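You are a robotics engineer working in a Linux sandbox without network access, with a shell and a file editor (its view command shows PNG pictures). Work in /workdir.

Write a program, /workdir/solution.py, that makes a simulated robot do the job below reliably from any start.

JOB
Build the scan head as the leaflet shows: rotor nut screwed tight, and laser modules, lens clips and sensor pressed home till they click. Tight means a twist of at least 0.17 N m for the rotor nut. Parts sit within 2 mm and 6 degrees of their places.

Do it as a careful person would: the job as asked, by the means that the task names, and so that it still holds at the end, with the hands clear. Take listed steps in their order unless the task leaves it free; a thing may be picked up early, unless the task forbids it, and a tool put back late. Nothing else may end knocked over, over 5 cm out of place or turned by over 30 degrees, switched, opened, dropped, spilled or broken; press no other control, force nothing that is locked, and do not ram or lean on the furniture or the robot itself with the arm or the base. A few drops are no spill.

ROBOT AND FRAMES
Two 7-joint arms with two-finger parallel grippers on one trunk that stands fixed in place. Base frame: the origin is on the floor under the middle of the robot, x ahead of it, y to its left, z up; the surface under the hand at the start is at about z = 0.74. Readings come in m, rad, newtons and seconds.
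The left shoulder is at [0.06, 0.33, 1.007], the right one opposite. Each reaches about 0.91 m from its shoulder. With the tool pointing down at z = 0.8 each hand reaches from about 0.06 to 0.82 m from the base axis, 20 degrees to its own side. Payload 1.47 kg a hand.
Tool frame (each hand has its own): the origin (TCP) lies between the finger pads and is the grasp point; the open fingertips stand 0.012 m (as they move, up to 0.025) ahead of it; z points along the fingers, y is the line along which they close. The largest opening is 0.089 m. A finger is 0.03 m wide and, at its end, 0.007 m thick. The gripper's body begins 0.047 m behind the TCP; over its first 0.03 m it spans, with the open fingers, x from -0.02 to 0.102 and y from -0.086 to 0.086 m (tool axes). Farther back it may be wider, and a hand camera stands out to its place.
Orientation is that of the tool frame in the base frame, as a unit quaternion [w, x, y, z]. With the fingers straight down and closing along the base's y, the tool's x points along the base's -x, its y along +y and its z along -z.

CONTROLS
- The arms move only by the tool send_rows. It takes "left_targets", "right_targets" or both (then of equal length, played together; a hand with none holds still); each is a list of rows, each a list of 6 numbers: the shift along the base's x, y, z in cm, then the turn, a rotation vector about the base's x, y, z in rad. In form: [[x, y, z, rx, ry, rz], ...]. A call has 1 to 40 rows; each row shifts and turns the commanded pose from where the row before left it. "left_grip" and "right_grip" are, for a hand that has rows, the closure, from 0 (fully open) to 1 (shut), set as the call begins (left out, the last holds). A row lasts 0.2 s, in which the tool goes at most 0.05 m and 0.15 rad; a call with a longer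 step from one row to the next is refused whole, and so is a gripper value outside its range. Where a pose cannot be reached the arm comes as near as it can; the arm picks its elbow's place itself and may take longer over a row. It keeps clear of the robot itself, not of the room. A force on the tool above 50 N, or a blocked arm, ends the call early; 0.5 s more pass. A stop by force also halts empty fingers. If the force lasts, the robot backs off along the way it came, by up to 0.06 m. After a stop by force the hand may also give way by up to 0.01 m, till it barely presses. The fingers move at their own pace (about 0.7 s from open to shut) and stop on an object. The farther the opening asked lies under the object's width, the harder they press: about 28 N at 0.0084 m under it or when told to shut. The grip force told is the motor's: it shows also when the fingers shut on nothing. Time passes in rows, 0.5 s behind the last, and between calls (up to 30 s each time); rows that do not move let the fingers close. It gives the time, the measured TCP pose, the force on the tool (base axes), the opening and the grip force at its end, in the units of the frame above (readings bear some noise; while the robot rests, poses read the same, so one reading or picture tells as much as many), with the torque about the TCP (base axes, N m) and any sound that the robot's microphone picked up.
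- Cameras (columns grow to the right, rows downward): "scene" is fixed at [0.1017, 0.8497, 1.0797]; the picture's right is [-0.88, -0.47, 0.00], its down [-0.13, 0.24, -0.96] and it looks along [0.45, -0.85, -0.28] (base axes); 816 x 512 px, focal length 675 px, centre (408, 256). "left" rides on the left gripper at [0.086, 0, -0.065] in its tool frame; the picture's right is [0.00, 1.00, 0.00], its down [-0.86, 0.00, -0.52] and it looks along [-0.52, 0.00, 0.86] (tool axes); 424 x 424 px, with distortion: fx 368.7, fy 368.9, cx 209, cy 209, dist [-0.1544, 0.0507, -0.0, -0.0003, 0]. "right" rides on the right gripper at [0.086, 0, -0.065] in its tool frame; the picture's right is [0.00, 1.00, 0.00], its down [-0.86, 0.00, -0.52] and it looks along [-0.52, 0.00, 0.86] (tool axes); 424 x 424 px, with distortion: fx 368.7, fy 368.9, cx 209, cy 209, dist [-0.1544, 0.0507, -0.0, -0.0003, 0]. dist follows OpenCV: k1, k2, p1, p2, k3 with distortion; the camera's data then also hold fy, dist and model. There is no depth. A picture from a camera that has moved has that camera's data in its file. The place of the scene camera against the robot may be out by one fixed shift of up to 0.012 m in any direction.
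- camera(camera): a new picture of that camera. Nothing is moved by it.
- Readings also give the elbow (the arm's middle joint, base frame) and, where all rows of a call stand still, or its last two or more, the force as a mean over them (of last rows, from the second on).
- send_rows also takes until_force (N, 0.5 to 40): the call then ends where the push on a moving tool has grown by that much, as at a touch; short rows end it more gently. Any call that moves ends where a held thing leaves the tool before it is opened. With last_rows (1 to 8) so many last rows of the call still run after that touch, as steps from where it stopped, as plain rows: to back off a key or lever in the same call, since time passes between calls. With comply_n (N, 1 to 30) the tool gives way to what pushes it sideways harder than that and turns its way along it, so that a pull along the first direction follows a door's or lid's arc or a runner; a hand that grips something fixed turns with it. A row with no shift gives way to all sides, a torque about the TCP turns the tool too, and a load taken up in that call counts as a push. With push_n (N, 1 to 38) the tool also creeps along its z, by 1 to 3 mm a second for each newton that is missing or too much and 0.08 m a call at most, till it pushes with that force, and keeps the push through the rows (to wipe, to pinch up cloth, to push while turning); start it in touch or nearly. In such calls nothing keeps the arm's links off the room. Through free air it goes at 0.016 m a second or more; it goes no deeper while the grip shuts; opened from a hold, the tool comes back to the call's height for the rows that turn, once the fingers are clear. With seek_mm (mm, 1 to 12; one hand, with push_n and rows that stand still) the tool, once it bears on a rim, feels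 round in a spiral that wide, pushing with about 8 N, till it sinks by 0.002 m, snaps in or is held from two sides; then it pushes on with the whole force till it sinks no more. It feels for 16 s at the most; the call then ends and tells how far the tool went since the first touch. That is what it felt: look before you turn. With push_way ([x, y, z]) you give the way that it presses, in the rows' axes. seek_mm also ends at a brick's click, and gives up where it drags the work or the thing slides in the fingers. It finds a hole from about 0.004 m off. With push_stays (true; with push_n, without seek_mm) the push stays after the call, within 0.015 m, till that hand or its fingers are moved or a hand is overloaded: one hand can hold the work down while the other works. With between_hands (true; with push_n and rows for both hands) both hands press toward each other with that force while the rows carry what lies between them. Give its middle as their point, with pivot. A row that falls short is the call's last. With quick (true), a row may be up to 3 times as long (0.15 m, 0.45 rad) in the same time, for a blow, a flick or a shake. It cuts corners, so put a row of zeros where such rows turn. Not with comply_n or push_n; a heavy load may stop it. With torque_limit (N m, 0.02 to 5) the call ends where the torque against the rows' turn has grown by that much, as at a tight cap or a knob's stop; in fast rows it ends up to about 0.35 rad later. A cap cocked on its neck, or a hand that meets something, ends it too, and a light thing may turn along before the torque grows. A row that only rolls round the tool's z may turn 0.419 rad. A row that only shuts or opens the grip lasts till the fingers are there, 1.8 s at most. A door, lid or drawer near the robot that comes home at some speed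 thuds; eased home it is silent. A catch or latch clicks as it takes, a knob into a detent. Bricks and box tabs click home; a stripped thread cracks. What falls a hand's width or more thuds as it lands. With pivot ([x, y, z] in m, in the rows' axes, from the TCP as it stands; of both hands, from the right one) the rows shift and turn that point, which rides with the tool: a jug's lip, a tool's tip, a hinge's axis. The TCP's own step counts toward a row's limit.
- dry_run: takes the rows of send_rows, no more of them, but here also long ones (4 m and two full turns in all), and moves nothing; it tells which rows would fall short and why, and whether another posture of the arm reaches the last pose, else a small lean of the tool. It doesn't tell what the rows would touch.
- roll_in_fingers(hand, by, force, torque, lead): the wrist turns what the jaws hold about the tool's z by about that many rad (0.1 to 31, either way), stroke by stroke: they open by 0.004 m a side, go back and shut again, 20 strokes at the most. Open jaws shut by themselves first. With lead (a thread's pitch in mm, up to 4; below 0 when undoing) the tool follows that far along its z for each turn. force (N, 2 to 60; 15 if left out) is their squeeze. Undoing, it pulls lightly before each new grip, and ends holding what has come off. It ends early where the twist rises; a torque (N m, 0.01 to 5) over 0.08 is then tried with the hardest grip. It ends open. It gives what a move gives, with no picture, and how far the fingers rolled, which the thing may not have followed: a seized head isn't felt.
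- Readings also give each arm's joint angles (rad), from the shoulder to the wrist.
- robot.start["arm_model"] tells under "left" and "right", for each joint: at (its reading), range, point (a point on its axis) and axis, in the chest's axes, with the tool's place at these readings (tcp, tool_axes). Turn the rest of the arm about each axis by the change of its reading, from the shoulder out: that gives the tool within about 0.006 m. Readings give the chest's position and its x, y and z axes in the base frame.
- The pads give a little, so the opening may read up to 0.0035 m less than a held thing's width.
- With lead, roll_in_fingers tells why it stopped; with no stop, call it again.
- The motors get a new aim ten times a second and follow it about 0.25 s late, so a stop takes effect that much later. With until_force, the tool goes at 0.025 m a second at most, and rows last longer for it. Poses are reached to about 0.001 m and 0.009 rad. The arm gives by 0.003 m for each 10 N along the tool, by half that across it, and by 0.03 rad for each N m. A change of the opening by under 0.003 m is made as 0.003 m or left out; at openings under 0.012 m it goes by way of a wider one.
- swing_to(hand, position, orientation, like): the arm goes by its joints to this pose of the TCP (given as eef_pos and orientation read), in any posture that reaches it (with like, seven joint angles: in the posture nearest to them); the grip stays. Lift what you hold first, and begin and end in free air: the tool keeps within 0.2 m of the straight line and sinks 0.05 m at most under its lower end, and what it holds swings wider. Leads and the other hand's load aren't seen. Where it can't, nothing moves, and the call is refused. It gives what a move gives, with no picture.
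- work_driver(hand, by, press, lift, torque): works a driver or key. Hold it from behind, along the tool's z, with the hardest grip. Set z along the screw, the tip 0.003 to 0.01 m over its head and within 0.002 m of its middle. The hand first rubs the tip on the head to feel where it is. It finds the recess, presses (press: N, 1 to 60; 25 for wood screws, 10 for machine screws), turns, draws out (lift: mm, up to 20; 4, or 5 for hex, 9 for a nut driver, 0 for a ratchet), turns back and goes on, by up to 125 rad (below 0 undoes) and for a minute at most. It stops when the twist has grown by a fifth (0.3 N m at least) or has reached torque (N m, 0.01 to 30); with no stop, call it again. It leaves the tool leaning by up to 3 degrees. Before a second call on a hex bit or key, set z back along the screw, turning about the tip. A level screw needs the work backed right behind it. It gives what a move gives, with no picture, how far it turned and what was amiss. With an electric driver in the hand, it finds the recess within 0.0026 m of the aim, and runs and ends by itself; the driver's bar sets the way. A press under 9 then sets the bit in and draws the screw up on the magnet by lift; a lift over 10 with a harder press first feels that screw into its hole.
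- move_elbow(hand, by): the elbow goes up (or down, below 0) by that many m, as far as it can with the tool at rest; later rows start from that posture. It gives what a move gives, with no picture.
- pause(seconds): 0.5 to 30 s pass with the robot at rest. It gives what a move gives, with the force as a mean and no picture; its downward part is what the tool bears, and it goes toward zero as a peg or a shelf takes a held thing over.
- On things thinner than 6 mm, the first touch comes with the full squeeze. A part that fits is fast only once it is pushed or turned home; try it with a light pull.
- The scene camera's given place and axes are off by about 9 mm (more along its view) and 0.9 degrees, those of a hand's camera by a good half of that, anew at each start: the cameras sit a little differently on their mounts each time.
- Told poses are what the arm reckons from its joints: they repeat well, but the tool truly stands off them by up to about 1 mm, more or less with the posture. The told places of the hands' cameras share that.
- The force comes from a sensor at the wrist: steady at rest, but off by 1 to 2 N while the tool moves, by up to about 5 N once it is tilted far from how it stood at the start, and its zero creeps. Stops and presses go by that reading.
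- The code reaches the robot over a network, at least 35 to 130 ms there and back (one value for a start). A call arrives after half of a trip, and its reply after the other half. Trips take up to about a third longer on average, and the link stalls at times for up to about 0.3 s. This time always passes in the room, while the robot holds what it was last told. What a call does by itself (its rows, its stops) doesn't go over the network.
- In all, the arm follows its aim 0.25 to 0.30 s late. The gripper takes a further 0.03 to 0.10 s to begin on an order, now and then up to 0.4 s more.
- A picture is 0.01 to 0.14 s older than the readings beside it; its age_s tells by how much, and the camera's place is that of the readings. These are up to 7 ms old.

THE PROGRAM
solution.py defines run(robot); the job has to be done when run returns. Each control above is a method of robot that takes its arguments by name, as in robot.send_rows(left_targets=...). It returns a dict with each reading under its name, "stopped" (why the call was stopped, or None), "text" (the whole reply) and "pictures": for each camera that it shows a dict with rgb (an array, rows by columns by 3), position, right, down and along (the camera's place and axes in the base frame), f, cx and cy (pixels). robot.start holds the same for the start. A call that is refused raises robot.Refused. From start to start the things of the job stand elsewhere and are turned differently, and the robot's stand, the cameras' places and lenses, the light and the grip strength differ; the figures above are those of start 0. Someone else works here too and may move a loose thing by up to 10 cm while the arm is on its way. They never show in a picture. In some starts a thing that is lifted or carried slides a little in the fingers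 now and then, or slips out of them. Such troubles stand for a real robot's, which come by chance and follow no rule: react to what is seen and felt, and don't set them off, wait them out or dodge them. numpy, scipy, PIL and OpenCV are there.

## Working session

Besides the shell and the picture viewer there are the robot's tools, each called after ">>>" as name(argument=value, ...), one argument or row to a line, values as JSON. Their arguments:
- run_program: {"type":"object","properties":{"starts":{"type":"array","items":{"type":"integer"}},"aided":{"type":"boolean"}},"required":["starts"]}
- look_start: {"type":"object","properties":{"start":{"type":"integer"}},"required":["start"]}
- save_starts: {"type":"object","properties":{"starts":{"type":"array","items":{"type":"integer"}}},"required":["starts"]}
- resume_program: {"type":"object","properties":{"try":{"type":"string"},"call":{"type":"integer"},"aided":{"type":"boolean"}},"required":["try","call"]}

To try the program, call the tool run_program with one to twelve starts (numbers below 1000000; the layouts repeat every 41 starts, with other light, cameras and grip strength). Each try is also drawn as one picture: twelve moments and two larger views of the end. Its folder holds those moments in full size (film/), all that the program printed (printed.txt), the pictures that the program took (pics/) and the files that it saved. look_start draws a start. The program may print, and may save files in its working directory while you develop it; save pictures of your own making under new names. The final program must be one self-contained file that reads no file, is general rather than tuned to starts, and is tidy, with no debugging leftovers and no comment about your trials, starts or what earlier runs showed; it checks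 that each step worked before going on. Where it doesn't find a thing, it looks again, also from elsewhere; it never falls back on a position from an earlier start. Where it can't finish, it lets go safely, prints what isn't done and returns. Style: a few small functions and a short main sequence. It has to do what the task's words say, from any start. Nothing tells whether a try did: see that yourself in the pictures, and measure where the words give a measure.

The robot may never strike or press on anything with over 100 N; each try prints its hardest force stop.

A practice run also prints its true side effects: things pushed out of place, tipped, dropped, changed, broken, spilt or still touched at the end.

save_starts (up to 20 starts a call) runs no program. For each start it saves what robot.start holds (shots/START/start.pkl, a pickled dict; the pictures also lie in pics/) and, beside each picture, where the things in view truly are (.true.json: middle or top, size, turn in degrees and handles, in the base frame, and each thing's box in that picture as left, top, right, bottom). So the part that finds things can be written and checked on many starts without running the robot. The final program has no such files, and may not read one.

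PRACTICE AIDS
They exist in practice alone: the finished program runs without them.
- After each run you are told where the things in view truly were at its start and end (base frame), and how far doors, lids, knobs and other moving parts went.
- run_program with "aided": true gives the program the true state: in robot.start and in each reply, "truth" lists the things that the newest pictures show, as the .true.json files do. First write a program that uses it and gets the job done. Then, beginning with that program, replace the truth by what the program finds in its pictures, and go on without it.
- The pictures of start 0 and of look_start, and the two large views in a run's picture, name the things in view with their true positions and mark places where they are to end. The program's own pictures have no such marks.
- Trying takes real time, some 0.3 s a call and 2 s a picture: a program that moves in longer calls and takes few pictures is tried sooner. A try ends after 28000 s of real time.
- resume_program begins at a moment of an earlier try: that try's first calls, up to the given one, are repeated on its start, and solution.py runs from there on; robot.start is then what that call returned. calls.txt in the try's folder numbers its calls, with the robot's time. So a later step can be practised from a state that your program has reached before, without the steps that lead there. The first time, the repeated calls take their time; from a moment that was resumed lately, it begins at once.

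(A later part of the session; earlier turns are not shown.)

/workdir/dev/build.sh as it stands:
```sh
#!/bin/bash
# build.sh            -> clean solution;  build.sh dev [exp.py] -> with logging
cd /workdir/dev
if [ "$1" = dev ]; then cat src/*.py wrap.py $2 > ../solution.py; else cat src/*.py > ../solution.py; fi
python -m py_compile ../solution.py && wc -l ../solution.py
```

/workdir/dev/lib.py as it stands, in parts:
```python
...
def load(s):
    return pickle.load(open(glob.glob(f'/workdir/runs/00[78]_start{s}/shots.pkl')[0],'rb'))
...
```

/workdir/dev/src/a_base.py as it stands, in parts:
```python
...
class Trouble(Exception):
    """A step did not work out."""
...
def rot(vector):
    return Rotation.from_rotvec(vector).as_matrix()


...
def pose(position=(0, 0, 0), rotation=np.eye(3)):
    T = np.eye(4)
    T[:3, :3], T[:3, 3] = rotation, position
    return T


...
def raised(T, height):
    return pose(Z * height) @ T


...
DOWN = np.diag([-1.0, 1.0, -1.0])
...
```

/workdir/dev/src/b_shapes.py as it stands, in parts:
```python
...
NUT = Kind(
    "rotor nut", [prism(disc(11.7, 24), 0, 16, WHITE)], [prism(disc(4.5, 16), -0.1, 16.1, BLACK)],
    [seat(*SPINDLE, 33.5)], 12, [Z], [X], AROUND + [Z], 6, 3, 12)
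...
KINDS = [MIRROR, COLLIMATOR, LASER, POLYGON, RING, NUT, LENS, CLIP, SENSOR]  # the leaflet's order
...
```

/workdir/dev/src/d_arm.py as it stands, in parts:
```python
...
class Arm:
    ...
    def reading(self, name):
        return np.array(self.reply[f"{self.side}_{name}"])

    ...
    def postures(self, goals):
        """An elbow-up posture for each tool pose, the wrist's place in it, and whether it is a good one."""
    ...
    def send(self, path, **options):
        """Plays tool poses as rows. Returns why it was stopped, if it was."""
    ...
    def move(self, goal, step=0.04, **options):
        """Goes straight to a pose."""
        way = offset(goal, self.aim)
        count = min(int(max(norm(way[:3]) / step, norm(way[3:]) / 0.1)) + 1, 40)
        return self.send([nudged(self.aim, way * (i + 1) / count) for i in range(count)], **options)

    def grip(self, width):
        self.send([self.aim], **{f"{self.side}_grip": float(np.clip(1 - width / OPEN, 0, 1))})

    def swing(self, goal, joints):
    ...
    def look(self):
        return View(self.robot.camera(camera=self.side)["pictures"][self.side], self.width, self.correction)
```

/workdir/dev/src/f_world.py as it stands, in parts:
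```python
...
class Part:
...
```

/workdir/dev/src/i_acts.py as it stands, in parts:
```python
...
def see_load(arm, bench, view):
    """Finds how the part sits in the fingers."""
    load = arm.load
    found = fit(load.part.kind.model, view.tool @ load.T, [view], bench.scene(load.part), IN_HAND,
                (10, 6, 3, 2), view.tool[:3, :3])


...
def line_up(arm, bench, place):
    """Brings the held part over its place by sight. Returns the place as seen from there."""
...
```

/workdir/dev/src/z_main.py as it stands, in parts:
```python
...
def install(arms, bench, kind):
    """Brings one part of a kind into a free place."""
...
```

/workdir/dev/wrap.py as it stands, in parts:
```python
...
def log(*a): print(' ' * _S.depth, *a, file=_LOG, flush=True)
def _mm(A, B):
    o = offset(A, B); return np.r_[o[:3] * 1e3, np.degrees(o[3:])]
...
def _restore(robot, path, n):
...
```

```bash
cd /workdir; cut -c1-290 runs/016_*/log.txt | grep -v '^ *>' | grep -vE "until_force': 8|_grip': 0\.[0-9]" | tail -62
```

```text
   fit[pick] pic#359 share=0.88/101 moved=[-0.2  -0.38 -0.5  -0.03  0.17 -0.11] truth-prior=[ 0.5   0.18 -0.37] tilt=90 yaw=-136.0
   #361 send l 1 {'until_force': 5} t=758 p=[703.1 306.1 770.2] F=[-0.1  0.  -0.3] M=[-0.01 -0.02  0.  ] w=40.0  
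   #362 send l 1 {'left_grip': 1.0} t=759 p=[703.1 306.  770.1] F=[-0.1 -0.1 -0.5] M=[ 0.   -0.04  0.01] w=30.0  
   fit[see_load] pic#363 share=0.73/81 moved=[-1.59 -2.64  0.08 -1.13  1.25 -0.05] truth-prior=[0.   0.43 1.21] tilt=90 yaw=146.0
   fit[see_load] pic#365 share=0.72/109 moved=[-0.28  0.13  1.03 -0.55  0.05 -0.78] truth-prior=[-0.19  0.38  0.75] tilt=90 yaw=58.0
   fit[see_load] pic#370 share=0.70/108 moved=[-0.23  0.19  1.23 -0.39  0.43 -0.69] truth-prior=[-0.3   0.16  1.14] tilt=90 yaw=139.0
   #372 send l 9 {'until_force': 3} t=770 p=[453.3 378.4 770.1] F=[-0.2  0.2 -0.4] M=[-0.03 -0.04  0.01] w=30.0 STOP the force on the tool changed by as much as was asked 
   step ('left', 'lean', 65, 25, 'w', 0.0428, 'place', None, 3.51, 'at [451.68 377.56 749.51] up [1. 0. 0.] to [421.25 322.45 740.  ]')
   fit[pick] pic#381 share=0.79/94 moved=[ 0.42 -0.48  0.13 -0.07 -0.03  0.07] truth-prior=[-0.68  0.44  0.49] tilt=90 yaw=-154.0
   #383 send l 1 {'until_force': 5} t=790 p=[461.4 360.6 766.2] F=[-0.5  0.9 -0.1] M=[-0.05 -0.03  0.  ] w=53.2  
   #384 send l 1 {'left_grip': 1.0} t=792 p=[461.4 360.5 766.3] F=[-0.5  1.  -0.1] M=[-0.06 -0.03  0.  ] w=42.8  
   fit[see_load] pic#385 share=0.78/115 moved=[-0.21 -0.03 -1.26 -1.44 -0.85  0.12] truth-prior=[0.12 0.49 0.49] tilt=90 yaw=-150.0
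   fit[see_load] pic#387 share=0.80/123 moved=[-0.2   0.02 -1.18 -1.2  -0.84  0.02] truth-prior=[-0.17  0.45  0.43] tilt=90 yaw=-163.0
   fit[see_load] pic#391 share=0.84/100 moved=[-0.67  0.13  0.03  0.08 -0.35  0.23] truth-prior=[0.16 0.26 0.2 ] tilt=0 yaw=0.0
   #393 send l 9 {'until_force': 3} t=804 p=[438.  324.  775.2] F=[-0.4  0.5  0.6] M=[-0.06 -0.04  0.01] w=42.8 STOP the force on the tool changed by as much as was asked 
   step ('left', 'lean', 0, 0, 'w', 0.02, 'place', 3, 0.36, 'at [421.82 323.77 755.22] up [0. 0. 1.] to [330.39  65.47 753.62]')
   fit[pick] pic#400 share=0.76/192 moved=[-0.16  0.59  0.44  0.    0.03  0.56] truth-prior=[ 0.18  0.23 -0.22] tilt=0 yaw=0.0
   #402 send l 1 {'until_force': 5} t=815 p=[421.5 324.1 779.8] F=[-0.4  0.  -0.3] M=[-0.02 -0.07  0.  ] w=30.0  
   #403 send l 1 {'left_grip': 1.0} t=816 p=[421.6 324.1 779.9] F=[-0.2  0.  -0.1] M=[-0.01 -0.06  0.  ] w=20.0  
   fit[see_load] pic#404 share=0.52/139 moved=[-0.04 -0.2   0.55 -0.41 -0.17  0.05] truth-prior=[ 0.26 -0.74  0.15] tilt=0 yaw=0.0
   fit[see_load] pic#406 share=0.51/160 moved=[ 0.06 -0.96  0.17 -0.92 -0.3  -0.02] truth-prior=[-0.52 -1.08  0.19] tilt=0 yaw=0.0
   fit[see_load] pic#410 share=0.57/163 moved=[-1.21 -0.01 -0.06 -0.32  0.59  0.36] truth-prior=[-1.04  0.04  0.43] tilt=0 yaw=-90.0
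   fit[line_up] pic#410 share=0.97/364 moved=[-0.17 -0.6   0.26  0.01 -0.1   0.13] 
   #411 send l 1 {'until_force': 4} t=825 p=[331.3  64.8 802.7] F=[-0.4  0.  -0.9] M=[ 0.   -0.07  0.01] w=20.0  
   fit[see_load] pic#412 share=0.50/161 moved=[-0.64  0.05  0.3  -0.09  0.61  0.08] truth-prior=[-1.01  0.2   0.2 ] tilt=0 yaw=-90.0
   fit[line_up] pic#412 share=0.95/307 moved=[-0.25 -0.52  0.26  0.01 -0.12  0.12] 
   #413 send l 6 {'until_force': 4} t=826 p=[331.5  64.8 801.3] F=[-0.6  0.6 -0.2] M=[-0.01 -0.05  0.  ] w=20.0 STOP the force on the tool changed by as much as was asked 
   #414 send l 1 {'push_n': 10, 'seek_mm': 2} t=841 p=[331.5  65.  794.7] F=[-0.7  0.5 -0.1] M=[ 0.04 -0.01  0.02] w=20.0 STOP it sank and bears again, or is held from two sides the left tool went since the first touch: [-0.0001, 0.0001, -0.0045] | heard: snap
   fit[put_in] pic#417 share=0.87/172 moved=[ 1.23  0.18  2.01  0.76 -0.78 -0.47] truth-prior=[0.46 0.19 1.26] tilt=0 yaw=-90.0
  state kept at call 417
   step ('left', 'lean', 0, 0, 'w', 0.0499, 'place', 0, 0.72, 'at [ 290.4  -192.53  745.64] up [ 0. -0.  1.] to [462.28 -24.67 767.22]')
   fit[pick] pic#432 share=0.70/150 moved=[-0.62 -0.78  0.46 -0.06 -0.15  0.65] truth-prior=[-1.4  -0.47  0.36] tilt=0 yaw=-94.0
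   #434 send l 1 {'until_force': 5} t=880 p=[ 289.8 -192.7  764.8] F=[-0.2  0.1 -0.3] M=[-0.03 -0.04  0.  ] w=60.1  
   #435 send l 1 {'left_grip': 1.0} t=882 p=[ 289.7 -192.6  764.8] F=[-0.1  0.2 -0.1] M=[-0.05 -0.03  0.01] w=50.0  
   fit[see_load] pic#436 share=0.62/147 moved=[ 0.12 -0.07  0.2  -0.3  -0.86 -0.04] truth-prior=[-0.82  0.83  0.75] tilt=0 yaw=-94.0
   fit[see_load] pic#438 share=0.73/192 moved=[ 0.04 -0.03  0.32 -0.25 -0.64  0.06] truth-prior=[-0.75  0.1   0.03] tilt=0 yaw=-94.0
   fit[see_load] pic#442 share=0.65/191 moved=[-0.06 -0.02  0.26 -0.29  0.53  0.08] truth-prior=[0.35 0.67 1.1 ] tilt=0 yaw=135.0
   fit[line_up] pic#442 share=0.95/461 moved=[-0.45 -0.57 -0.21 -0.06  0.01  0.08] 
   #443 send l 1 {'until_force': 4} t=891 p=[462.3 -23.7 826.3] F=[-0.2  0.2 -0.9] M=[-0.05 -0.04  0.  ] w=50.0  
   fit[see_load] pic#444 share=0.66/191 moved=[-0.07 -0.02  0.28 -0.26  0.57  0.04] truth-prior=[0.32 0.81 1.09] tilt=0 yaw=135.0
   fit[line_up] pic#444 share=0.97/390 moved=[-0.4  -0.61 -0.11 -0.03  0.01  0.09] 
   #445 send l 19 {'until_force': 4} t=894 p=[461.9 -25.  811.3] F=[-0.9 -0.6 -1.4] M=[-0.05 -0.04  0.  ] w=50.0 STOP the force on the tool changed by as much as was asked 
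   #446 send l 1 {'push_n': 10, 'seek_mm': 2} t=912 p=[462.1 -25.1 792.6] F=[-6.4 -0.5  7. ] M=[ 0.06  0.02 -0.06] w=50.0  the left tool went since the first touch: [0.0001, -0.0001, 0.0]
   fit[put_in] pic#449 share=0.65/176 moved=[ 0.5  -0.01  0.46 -0.92  0.23  0.08] truth-prior=[-0.04  0.18  0.84] tilt=0 yaw=135.0
  state kept at call 449
   step ('left', 'lean', 0, 0, 'w', 0.0262, 'place', 0, 1.03, 'at [250.02 -26.11 743.65] up [ 0. -0.  1.] to [462.28 -24.67 779.22]')
   fit[pick] pic#455 share=0.68/53 moved=[ 0.15  0.49 -0.29 -0.15 -0.06 -2.62] truth-prior=[-0.02  0.11  0.35] tilt=0 yaw=-175.0
   #457 send l 1 {'until_force': 5} t=926 p=[250.4 -25.4 766.1] F=[-0.1 -0.1 -0.2] M=[-0.02 -0.05  0.  ] w=36.4  
   #458 send l 1 {'left_grip': 1.0} t=926 p=[250.1 -24.9 765.9] F=[-0.2  0.2 -0.2] M=[-0.03 -0.05  0.  ] w=25.6  
   fit[see_load] pic#459 share=0.75/53 moved=[-0.56  1.93 -0.12 -0.37 -0.07  0.01] truth-prior=[-0.67  0.29  1.38] tilt=0 yaw=-175.0
   fit[see_load] pic#461 share=0.70/72 moved=[-0.22  0.75  0.88 -1.07 -0.3   0.01] truth-prior=[0.03 0.5  1.29] tilt=0 yaw=-175.0
   fit[see_load] pic#464 share=0.55/71 moved=[-0.73 -0.4   0.78  0.57 -0.88  0.01] truth-prior=[-0.28  0.26  1.44] tilt=0 yaw=-72.0
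   fit[line_up] pic#464 share=0.95/343 moved=[-0.52 -0.89 -0.07 -0.06 -0.02  0.11] 
   #465 send l 1 {'until_force': 4} t=932 p=[461.4 -25.9 828.1] F=[-0.2  0.2 -0.2] M=[-0.05 -0.04  0.  ] w=25.6  
   fit[see_load] pic#466 share=0.60/67 moved=[-0.74 -0.4   0.8   0.57 -0.93  0.01] truth-prior=[-0.76  0.45  0.98] tilt=0 yaw=-72.0
   fit[line_up] pic#466 share=0.94/340 moved=[-0.43 -0.72 -0.1  -0.07 -0.04  0.14] 
   #467 send l 13 {'until_force': 4} t=934 p=[461.8 -25.8 824.5] F=[-0.2  0.3 -0.4] M=[-0.03 -0.02  0.  ] w=25.2 STOP the force on the tool changed by as much as was asked 
   #468 send l 1 {'push_n': 10, 'seek_mm': 2} t=952 p=[461.9 -25.7 805.4] F=[-2.9  3.8  7.9] M=[0.05 0.05 0.03] w=24.8  the left tool went since the first touch: [0.0002, 0.0, -0.0005]
   fit[put_in] pic#471 share=0.94/48 moved=[-0.27 -0.67  0.05  1.25 -1.22 -0.8 ] truth-prior=[-0.07  0.2   0.84] tilt=0 yaw=-80.0
  state kept at call 471
  state kept at call 471
 END n=471 t=954.9 real=224 cpu=30
```

```bash
cd /workdir/dev; cat > x1.py <<'E'
def screw(arm, bench, place):
    for k in range(4):
        arm.reply = arm.robot.roll_in_fingers(hand=arm.side, by=6.28, force=15, torque=0.22, lead=1.0)
        arm.aim = arm.tool; log(arm.reply['text'][-350:])
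        see_load(arm, bench, arm.look())
    raise Trouble('x')
def put_in(arm, bench, place, number):
    place = line_up(arm, bench, place)
    arm.move(raised(place, -0.002) @ inv(arm.load.T), step=0.002, until_force=4)
    log('height', _mm(arm.tool @ arm.load.T, place)); see_load(arm, bench, arm.look())
    arm.send([arm.aim] * 5, push_n=6, comply_n=1.5)
    log('height', _mm(arm.tool @ arm.load.T, place)); see_load(arm, bench, arm.look())
    screw(arm, bench, place)
def experiment(robot):
    arms, bench = _restore(robot, '/workdir/runs/016_start0/states.pkl', 471)
    old=_pk.load(open('/workdir/runs/009_start0/states.pkl','rb'))[41]
    for d in old['parts']:
        if d['kind']==5: bench.parts.append(Part(KINDS[d['kind']],d['T']))
    for kind in (NUT,): install(arms, bench, kind)
E
./build.sh dev x1.py
```

```text
1243 ../solution.py
```

>>> resume_program(
  try="016_start0",
  call=471,
  aided=true,
)

```text
start 0: the program ran to its end; ended at 1106 s after 38 calls; force stops 0; side effects: none; picture: runs/017_start0/film.png
truly, at the start (base frame, m): collimator lens middle [0.319, 0.276, 0.756], turned -169.0 degrees; beam mirror middle [0.499, 0.381, 0.757], turned 56.0 degrees; collimator lens middle [0.24, 0.176, 0.756], turned 94.0 degrees; beam mirror middle [0.588, 0.023, 0.757], turned -124.0 degrees; collimator lens middle [0.557, 0.19, 0.756], turned -3.0 degrees; beam mirror middle [0.578, 0.065, 0.757], turned 0.0 degrees; collimator lens middle [0.405, 0.356, 0.756], turned 149.0 degrees; beam mirror middle [0.605, 0.156, 0.757], turned 11.0 degrees; polygon mirror middle [0.289, -0.193, 0.746], turned -94.0 degrees; clamp ring middle [0.25, -0.026, 0.744], turned -175.0 degrees; long scan lens middle [0.394, -0.151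, 0.753], turned -62.0 degrees; laser module middle [0.344, 0.348, 0.75], turned 34.0 degrees; laser module middle [0.702, 0.305, 0.75], turned -136.0 degrees; laser module middle [0.581, 0.262, 0.75], turned -44.0 degrees; laser module middle [0.258, 0.355, 0.75], turned -103.0 degrees; rotor nut middle [0.493, -0.135, 0.748], turned 56.0 degrees
truly, at the end (base frame, m): collimator lens middle [0.39, 0.115, 0.77], turned 90.0 degrees; beam mirror middle [0.445, 0.215, 0.771], turned -45.0 degrees; collimator lens middle [0.39, 0.165, 0.77], turned -90.0 degrees; beam mirror middle [0.445, 0.115, 0.771], turned -45.0 degrees; collimator lens middle [0.39, 0.215, 0.77], turned 90.0 degrees; beam mirror middle [0.445, 0.065, 0.771], turned -45.0 degrees; collimator lens middle [0.39, 0.065, 0.77], turned -90.0 degrees; beam mirror middle [0.445, 0.165, 0.771], turned -45.0 degrees; polygon mirror middle [0.462, -0.025, 0.774], turned 133.0 degrees; clamp ring middle [0.462, -0.025, 0.784], turned -76.0 degrees; long scan lens middle [0.394, -0.151, 0.753], turned -62.0 degrees; laser module middle [0.332, 0.165, 0.769], turned -91.0 degrees; laser module middle [0.615, 0.407, 0.755], turned 76.0 degrees; laser module middle [0.579, 0.264, 0.75], turned -26.0 degrees; laser module middle [0.332, 0.115, 0.769], turned -90.0 degrees; rotor nut middle [0.462, -0.025, 0.798], turned 166.0 degrees
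^^^^^^^^^^^^
  File "solution.py", line 1230, in screw
    raise Trouble('x')
<run_path>.Trouble: x
```

```bash
cd /workdir; cut -c1-390 runs/017_*/log.txt | grep -v '^ *>' | grep -vE "until_force': 8|_grip': 0\.[0-9]|^(right|left|chest)" | head -50
```

```text
   step ('left', 'lean', 0, 0, 'w', 0.0234, 'place', 0, 0.36, 'at [ 493.24 -134.89  747.73] up [-0. -0.  1.] to [462.27 -24.66 787.22]')
   fit[pick] pic#485 share=0.98/57 moved=[-0.36 -0.59  0.06 -0.06 -0.02  0.03] truth-prior=[-0.24 -0.11  0.27] tilt=0 yaw=56.0
   #487 send l 1 {'until_force': 5} t=984 p=[ 492.5 -135.5  768.1] F=[-0.3  0.1 -0.2] M=[-0.03 -0.07  0.01] w=33.2  
   #488 send l 1 {'left_grip': 1.0} t=985 p=[ 492.5 -135.4  768.1] F=[-0.2  0.1 -0.2] M=[-0.03 -0.06  0.01] w=23.7  
   fit[see_load] pic#489 share=0.66/61 moved=[ 0.54 -1.67 -0.08  0.25  0.37  0.02] truth-prior=[-0.01  0.32  0.98] tilt=0 yaw=56.0
   fit[see_load] pic#491 share=0.41/61 moved=[ 0.44 -1.62  0.38 -0.74 -0.07 -0.01] truth-prior=[-0.2   0.36  0.95] tilt=0 yaw=56.0
  fit[see_load] pic#495 share=0.49/72 moved=[ 1.32  0.7   0.16  0.56 -1.36  0.01] truth-prior=[-0.25  0.61  1.06] tilt=1 yaw=158.0
  fit[line_up] pic#495 share=0.87/208 moved=[-0.1  -0.88  0.24 -0.2   0.04 -0.02] 
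  #496 send l 1 {'until_force': 4} t=996 p=[461.5 -25.3 831.6] F=[-0.5  0.  -0.5] M=[-0.01 -0.09  0.01] w=23.7  
  fit[see_load] pic#497 share=0.46/81 moved=[ 1.12  0.58  0.32  0.5  -1.29  0.01] truth-prior=[0.08 0.26 0.87] tilt=1 yaw=158.0
  fit[line_up] pic#497 share=0.73/213 moved=[ 0.   -0.97  0.47 -0.11  0.15  0.05] 
  #498 send l 9 {'until_force': 4} t=998 p=[462.1 -24.9 822.9] F=[-0.3  0.  -0.9] M=[ 0.   -0.07 -0.01] w=23.7 STOP the force on the tool changed by as much as was asked 
  height [-0.17  0.66  6.86  0.02 -0.14  0.03]
  fit[see_load] pic#499 share=0.48/84 moved=[ 1.79  1.06  0.13  0.7  -1.68  0.03] truth-prior=[-0.12  0.15  1.46] tilt=0 yaw=159.0
  #500 send l 5 {'push_n': 6, 'comply_n': 1.5} t=999 p=[462.1 -24.9 822.6] F=[-0.1  0.9  3.4] M=[ 0.   -0.02 -0.01] w=23.7  
  height [-0.14  0.56  6.56 -0.21 -0.2   0.14]
  fit[see_load] pic#501 share=0.47/85 moved=[ 1.7   1.    0.47  0.69 -1.55  0.05] truth-prior=[-0.32  0.08  1.55] tilt=0 yaw=159.0
  #502 roll l 0 {'by': 6.28, 'force': 15, 'torque': 0.22, 'lead': 1.0} t=1026 p=[461.9 -25.2 821.3] F=[-0.3  0.2 -0.4] M=[-0.04 -0.06  0.  ] w=35.1  fingers rolled: 6.283 | strokes: 3
  0.13, 0.38, 0.4]
fingers rolled: 6.283
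strokes: 3
  fit[see_load] pic#503 share=0.55/88 moved=[ 0.98  0.61  0.93  0.1  -0.76  0.02] truth-prior=[0.15 0.4  1.67] tilt=0 yaw=163.0
  #504 roll l 0 {'by': 6.28, 'force': 15, 'torque': 0.22, 'lead': 1.0} t=1053 p=[461.9 -25.1 819.7] F=[-0.4  0.3 -0.3] M=[-0.06 -0.07  0.  ] w=35.1  fingers rolled: 6.283 | strokes: 3
  0.11, 0.3, 0.54]
fingers rolled: 6.283
strokes: 3
  fit[see_load] pic#505 share=0.54/87 moved=[ 1.18  0.71  1.32  0.41 -1.23 -0.01] truth-prior=[0.15 0.4  2.25] tilt=0 yaw=164.0
  #506 roll l 0 {'by': 6.28, 'force': 15, 'torque': 0.22, 'lead': 1.0} t=1080 p=[462.4 -25.  818.1] F=[-0.3  0.1 -0.2] M=[-0.03 -0.05  0.  ] w=35.1  fingers rolled: 6.283 | strokes: 3
  0.26, 0.43, 0.37]
fingers rolled: 6.283
strokes: 3
  fit[see_load] pic#507 share=0.46/89 moved=[ 1.17  0.75  1.41  0.36 -1.35 -0.02] truth-prior=[-0.43  0.14  2.7 ] tilt=0 yaw=165.0
  #508 roll l 0 {'by': 6.28, 'force': 15, 'torque': 0.22, 'lead': 1.0} t=1106 p=[461.9 -25.4 817.1] F=[-0.5  0.1 -0.4] M=[-0.03 -0.08  0.  ] w=35.1  fingers rolled: 6.283 | strokes: 3
  .32, 0.41, 0.38]
fingers rolled: 6.283
strokes: 3
  fit[see_load] pic#509 share=0.58/90 moved=[ 1.17  0.89  1.55 -0.07 -0.81 -0.04] truth-prior=[0.05 0.33 2.04] tilt=0 yaw=166.0
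  TROUBLE install x
 Traceback (most recent call last):
  File "solution.py", line 1219, in run
    globals().get('experiment', _run)(robot)
    ~~~~~~~~~~~~~~~~~~~~~~~~~~~~~~~~~^^^^^^^
  File "solution.py", line 1243, in experiment
    for kind in (NUT,): install(arms, bench, kind)
                        ~~~~~~~^^^^^^^^^^^^^^^^^^^
  File "solution.py", line 1165, in g
    r = f(*a, **k)
  File "solution.py", line 1110, in install
    return put_in(step.arm, bench, step.goal, step.place)
  File "solution.py", line 1237, in put_in
```

```bash
cd /workdir/dev; cat > x1.py <<'E'
def experiment(robot):
    for k in range(3):
        r = robot.roll_in_fingers(hand='left', by=18.0 if k==0 else 1.5, force=15, torque=0.25, lead=1.0); log({a:b for a,b in r.items() if not a.startswith(('left_','right','chest','text','truth','pict'))})
        t=robot.camera(camera='left')['truth']; log([(x['name'],x['foot_top_z'],x['yaw']) for x in t if x['name'] in ('rotor nut','clamp ring','polygon mirror')])
    robot.send_rows(left_targets=[[0,0,0,0,0,0]],left_grip=1)
    for k in range(2):
        r=robot.send_rows(left_targets=[[0,0,0,0,0,-0.02]]*20,torque_limit=0.2); log(r['left_joint angles'])
    t=robot.camera(camera='left')['truth']; log([(x['name'],x['foot_top_z'],x['yaw']) for x in t if x['name'] in ('rotor nut','clamp ring','polygon mirror')])
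E
./build.sh dev x1.py
```

```text
1232 ../solution.py
```

>>> resume_program(
  try="017_start0",
  call=509,
  aided=true,
)

```text
start 0: the program ran to its end; ended at 1194 s after 10 calls; force stops 0; side effects: scan nut is still touched; picture: runs/018_start0/film.png
truly, at the start (base frame, m): collimator lens middle [0.319, 0.276, 0.756], turned -169.0 degrees; beam mirror middle [0.499, 0.381, 0.757], turned 56.0 degrees; collimator lens middle [0.24, 0.176, 0.756], turned 94.0 degrees; beam mirror middle [0.588, 0.023, 0.757], turned -124.0 degrees; collimator lens middle [0.557, 0.19, 0.756], turned -3.0 degrees; beam mirror middle [0.578, 0.065, 0.757], turned 0.0 degrees; collimator lens middle [0.405, 0.356, 0.756], turned 149.0 degrees; beam mirror middle [0.605, 0.156, 0.757], turned 11.0 degrees; polygon mirror middle [0.289, -0.193, 0.746], turned -94.0 degrees; clamp ring middle [0.25, -0.026, 0.744], turned -175.0 degrees; long scan lens middle [0.394, -0.151, 0.753], turned -62.0 degrees; laser module middle [0.344, 0.348, 0.75], turned 34.0 degrees; laser module middle [0.702, 0.305, 0.75], turned -136.0 degrees; laser module middle [0.581, 0.262, 0.75], turned -44.0 degrees; laser module middle [0.258, 0.355, 0.75], turned -103.0 degrees; rotor nut middle [0.493, -0.135, 0.748], turned 56.0 degrees
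truly, at the end (base frame, m): collimator lens middle [0.39, 0.115, 0.77], turned 90.0 degrees; beam mirror middle [0.445, 0.215, 0.771], turned -45.0 degrees; collimator lens middle [0.39, 0.165, 0.77], turned -90.0 degrees; beam mirror middle [0.445, 0.115, 0.771], turned -45.0 degrees; collimator lens middle [0.39, 0.215, 0.77], turned 90.0 degrees; beam mirror middle [0.445, 0.065, 0.771], turned -45.0 degrees; collimator lens middle [0.39, 0.065, 0.77], turned -90.0 degrees; beam mirror middle [0.445, 0.165, 0.771], turned -45.0 degrees; polygon mirror middle [0.462, -0.025, 0.774], turned 133.0 degrees; clamp ring middle [0.462, -0.025, 0.784], turned -78.0 degrees; long scan lens middle [0.394, -0.151, 0.753], turned -62.0 degrees; laser module middle [0.332, 0.165, 0.769], turned -91.0 degrees; laser module middle [0.615, 0.407, 0.755], turned 76.0 degrees; laser module middle [0.579, 0.264, 0.75], turned -26.0 degrees; laser module middle [0.332, 0.115, 0.769], turned -90.0 degrees; rotor nut middle [0.462, -0.025, 0.796], turned 125.0 degrees
```

```bash
cd /workdir; cut -c1-490 runs/018_*/log.txt | head -30
```

```text
 #1 roll l 0 {'by': 18.0, 'force': 15, 'torque': 0.25, 'lead': 1.0} t=1160 p=[461.9 -25.6 813.6] F=[-0.5  0.  -0.2] M=[-0.02 -0.09  0.  ] w=35.1 STOP the twist at the wrist rose to the torque asked for fingers rolled: 12.636 | strokes: 6
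 {'stopped': 'the twist at the wrist rose to the torque asked for', 'clock': 1160.5, 'fingers rolled': 12.636, 'strokes': 6}
 [('polygon mirror', [0.768, 0.78], 133.0), ('clamp ring', [0.78, 0.788], -76.0), ('rotor nut', [0.788, 0.804], 141.0)]
 #3 roll l 0 {'by': 1.5, 'force': 15, 'torque': 0.25, 'lead': 1.0} t=1169 p=[462.4 -25.4 813.6] F=[-0.5  0.  -0.1] M=[-0.03 -0.07  0.  ] w=35.1  fingers rolled: 1.501 | strokes: 2
 {'stopped': None, 'clock': 1169.0, 'fingers rolled': 1.501, 'strokes': 2}
 [('polygon mirror', [0.768, 0.78], 133.0), ('clamp ring', [0.78, 0.788], -76.0), ('rotor nut', [0.788, 0.804], 140.0)]
 #5 roll l 0 {'by': 1.5, 'force': 15, 'torque': 0.25, 'lead': 1.0} t=1180 p=[462.4 -25.4 813.3] F=[-0.6 -0.2 -0.1] M=[ 0.  -0.1  0. ] w=35.1 STOP the twist at the wrist rose to the torque asked for fingers rolled: 0.017 | strokes: 2
 {'stopped': 'the twist at the wrist rose to the torque asked for', 'clock': 1179.9, 'fingers rolled': 0.017, 'strokes': 2}
 [('polygon mirror', [0.768, 0.78], 133.0), ('clamp ring', [0.78, 0.788], -76.0), ('rotor nut', [0.788, 0.804], 140.0)]
 #7 send l 1 {'left_grip': 1} t=1181 p=[462.5 -25.4 813.4] F=[-0.4 -0.2 -0.1] M=[-0.03 -0.12  0.05] w=23.7  
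 #8 send l 20 {'torque_limit': 0.2} t=1186 p=[462.6 -25.9 813.2] F=[ 0.9 -2.  -0.2] M=[-0.07 -0.08  0.08] w=23.2  
 [-0.033, 0.606, 0.852, 1.922, -0.6, 0.888, -2.932]
 #9 send l 20 {'torque_limit': 0.2} t=1193 p=[462.1 -25.6 813.2] F=[-0.6  0.1 -0.1] M=[ 0.02 -0.06 -0.03] w=23.2 STOP the torque grew by the amount asked 
 [-0.297, 0.953, 1.264, 1.878, -1.03, 1.155, -3.056]
 [('polygon mirror', [0.768, 0.78], 133.0), ('clamp ring', [0.78, 0.788], -78.0), ('rotor nut', [0.788, 0.804], 125.0)]
 END n=10 t=1193.4 real=154 cpu=0
```

```bash
cd /workdir/dev; tail -1 ../runs/018_start0/calls.txt; cat > x1.py <<'E'
def experiment(robot):
    now=robot.r.start
    arms, bench = _restore(robot, '/workdir/runs/016_start0/states.pkl', 471); a=arms[0]; a.reply=now if 'left_width' in now else robot.pause(seconds=0.5); a.aim=a.tool
    def nut():
        t=robot.camera(camera='left')['truth']; return [(x['name'][-4:],x['foot_top_z'][0],x['yaw']) for x in t if x['name'] in ('rotor nut','clamp ring','polygon mirror')]
    a.grip(0.04); a.move(raised(a.aim,0.04)); P=a.aim[:3,3]
    T=np.array([pose(P,rot(Z*y)@DOWN) for y in np.arange(0,6.28,0.2)]); q,_,ok=a.postures(T); i=abs(q[:,6]-2.3).argmin(); a.swing(T[i],q[i]); a.move(raised(a.aim,-0.04))
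    def turn(sign,lim):
        a.grip(0.03); a.grip(0); m0=a.reading('wrist_torque')[2]; A=a.aim
        st=a.send([pose(A[:3,3],rot(-Z*sign*0.02*k)@A[:3,:3]) for k in range(1,31)],torque_limit=lim)
        log('RES',sign,lim,bool(st),'m0',m0,'m',a.reading('wrist_torque')[2],'turned',_mm(a.tool,A)[5].round(1),nut(),a.reply.get('heard'),a.width)
    for lim in (0.1,0.14,0.18,0.22,0.26): turn(-1,lim)
    for lim in (0.06,0.1,0.14,0.18,0.22,0.26,0.3,0.35,0.4,0.5,0.6): turn(1,lim)
E
./build.sh dev x1.py
```

```text
519 1193.5 s camera
1237 ../solution.py
```

>>> resume_program(
  try="018_start0",
  call=519,
  aided=true,
)

```text
start 0: the program ran to its end; ended at 1300 s after 68 calls; force stops 0; side effects: scan ring is still touched; scan nut is still touched; picture: runs/019_start0/film.png
truly, at the start (base frame, m): collimator lens middle [0.319, 0.276, 0.756], turned -169.0 degrees; beam mirror middle [0.499, 0.381, 0.757], turned 56.0 degrees; collimator lens middle [0.24, 0.176, 0.756], turned 94.0 degrees; beam mirror middle [0.588, 0.023, 0.757], turned -124.0 degrees; collimator lens middle [0.557, 0.19, 0.756], turned -3.0 degrees; beam mirror middle [0.578, 0.065, 0.757], turned 0.0 degrees; collimator lens middle [0.405, 0.356, 0.756], turned 149.0 degrees; beam mirror middle [0.605, 0.156, 0.757], turned 11.0 degrees; polygon mirror middle [0.289, -0.193, 0.746], turned -94.0 degrees; clamp ring middle [0.25, -0.026, 0.744], turned -175.0 degrees; long scan lens middle [0.394, -0.151, 0.753], turned -62.0 degrees; laser module middle [0.344, 0.348, 0.75], turned 34.0 degrees; laser module middle [0.702, 0.305, 0.75], turned -136.0 degrees; laser module middle [0.581, 0.262, 0.75], turned -44.0 degrees; laser module middle [0.258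, 0.355, 0.75], turned -103.0 degrees; rotor nut middle [0.493, -0.135, 0.748], turned 56.0 degrees
truly, at the end (base frame, m): collimator lens middle [0.39, 0.115, 0.77], turned 90.0 degrees; beam mirror middle [0.445, 0.215, 0.771], turned -45.0 degrees; collimator lens middle [0.39, 0.165, 0.77], turned -90.0 degrees; beam mirror middle [0.445, 0.115, 0.771], turned -45.0 degrees; collimator lens middle [0.39, 0.215, 0.77], turned 90.0 degrees; beam mirror middle [0.445, 0.065, 0.771], turned -45.0 degrees; collimator lens middle [0.39, 0.065, 0.77], turned -90.0 degrees; beam mirror middle [0.445, 0.165, 0.771], turned -45.0 degrees; polygon mirror middle [0.462, -0.025, 0.774], turned 129.0 degrees; clamp ring middle [0.462, -0.025, 0.784], turned -86.0 degrees; long scan lens middle [0.394, -0.151, 0.753], turned -62.0 degrees; laser module middle [0.332, 0.165, 0.769], turned -91.0 degrees; laser module middle [0.615, 0.407, 0.755], turned 76.0 degrees; laser module middle [0.579, 0.264, 0.75], turned -26.0 degrees; laser module middle [0.332, 0.115, 0.769], turned -90.0 degrees; rotor nut middle [0.462, -0.025, 0.796], turned 93.0 degrees
```

```bash
cd /workdir; grep -E "RES|Error|END" runs/019_*/log.txt | cut -c1-290 
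```

```text
 RES -1 0.1 True m0 -0.05 m 0.17 turned 0.2 [('rror', 0.768, 133.0), ('ring', 0.78, -78.0), (' nut', 0.788, 125.0)] None 0.0239
 RES -1 0.14 True m0 -0.06 m 0.12 turned 0.7 [('rror', 0.768, 133.0), ('ring', 0.78, -78.0), (' nut', 0.788, 125.0)] None 0.0239
 RES -1 0.18 True m0 0.03 m -0.02 turned 16.3 [('rror', 0.768, 133.0), ('ring', 0.78, -78.0), (' nut', 0.788, 126.0)] None 0.0232
 RES -1 0.22 False m0 0.02 m -0.23 turned 33.9 [('rror', 0.768, 133.0), ('ring', 0.78, -77.0), (' nut', 0.788, 127.0)] None 0.0232
 RES -1 0.26 True m0 0.04 m -0.05 turned 0.2 [('rror', 0.768, 133.0), ('ring', 0.78, -77.0), (' nut', 0.788, 127.0)] None 0.0237
 RES 1 0.06 True m0 -0.02 m -0.23 turned -1.2 [('rror', 0.768, 133.0), ('ring', 0.78, -77.0), (' nut', 0.788, 128.0)] None 0.0232
 RES 1 0.1 True m0 0.01 m -0.1 turned -2.6 [('rror', 0.768, 133.0), ('ring', 0.78, -77.0), (' nut', 0.788, 128.0)] None 0.0232
 RES 1 0.14 True m0 0.03 m -0.11 turned -0.1 [('rror', 0.768, 133.0), ('ring', 0.78, -77.0), (' nut', 0.788, 128.0)] None 0.0232
 RES 1 0.18 True m0 0.02 m -0.09 turned -1.0 [('rror', 0.768, 133.0), ('ring', 0.78, -77.0), (' nut', 0.788, 128.0)] None 0.0232
 RES 1 0.22 True m0 -0.01 m -0.08 turned -0.5 [('rror', 0.768, 133.0), ('ring', 0.78, -77.0), (' nut', 0.788, 128.0)] None 0.0232
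 RES 1 0.26 True m0 0.06 m -0.01 turned -2.7 [('rror', 0.768, 133.0), ('ring', 0.78, -77.0), (' nut', 0.788, 128.0)] None 0.0232
 RES 1 0.3 False m0 0.03 m 0.14 turned -33.9 [('rror', 0.768, 133.0), ('ring', 0.78, -78.0), (' nut', 0.788, 121.0)] None 0.0232
 RES 1 0.35 True m0 0.01 m -0.09 turned -20.9 [('rror', 0.768, 132.0), ('ring', 0.78, -81.0), (' nut', 0.788, 102.0)] None 0.0232
 RES 1 0.4 False m0 0.04 m 0.3 turned -34.2 [('rror', 0.768, 131.0), ('ring', 0.78, -82.0), (' nut', 0.788, 97.0)] None 0.0232
 RES 1 0.5 False m0 0.05 m 0.29 turned -34.0 [('rror', 0.768, 130.0), ('ring', 0.78, -85.0), (' nut', 0.788, 95.0)] None 0.0237
 RES 1 0.6 False m0 0.04 m 0.2 turned -34.5 [('rror', 0.768, 129.0), ('ring', 0.78, -86.0), (' nut', 0.788, 93.0)] None 0.0237
 END n=539 t=1299.7 real=158 cpu=1
```

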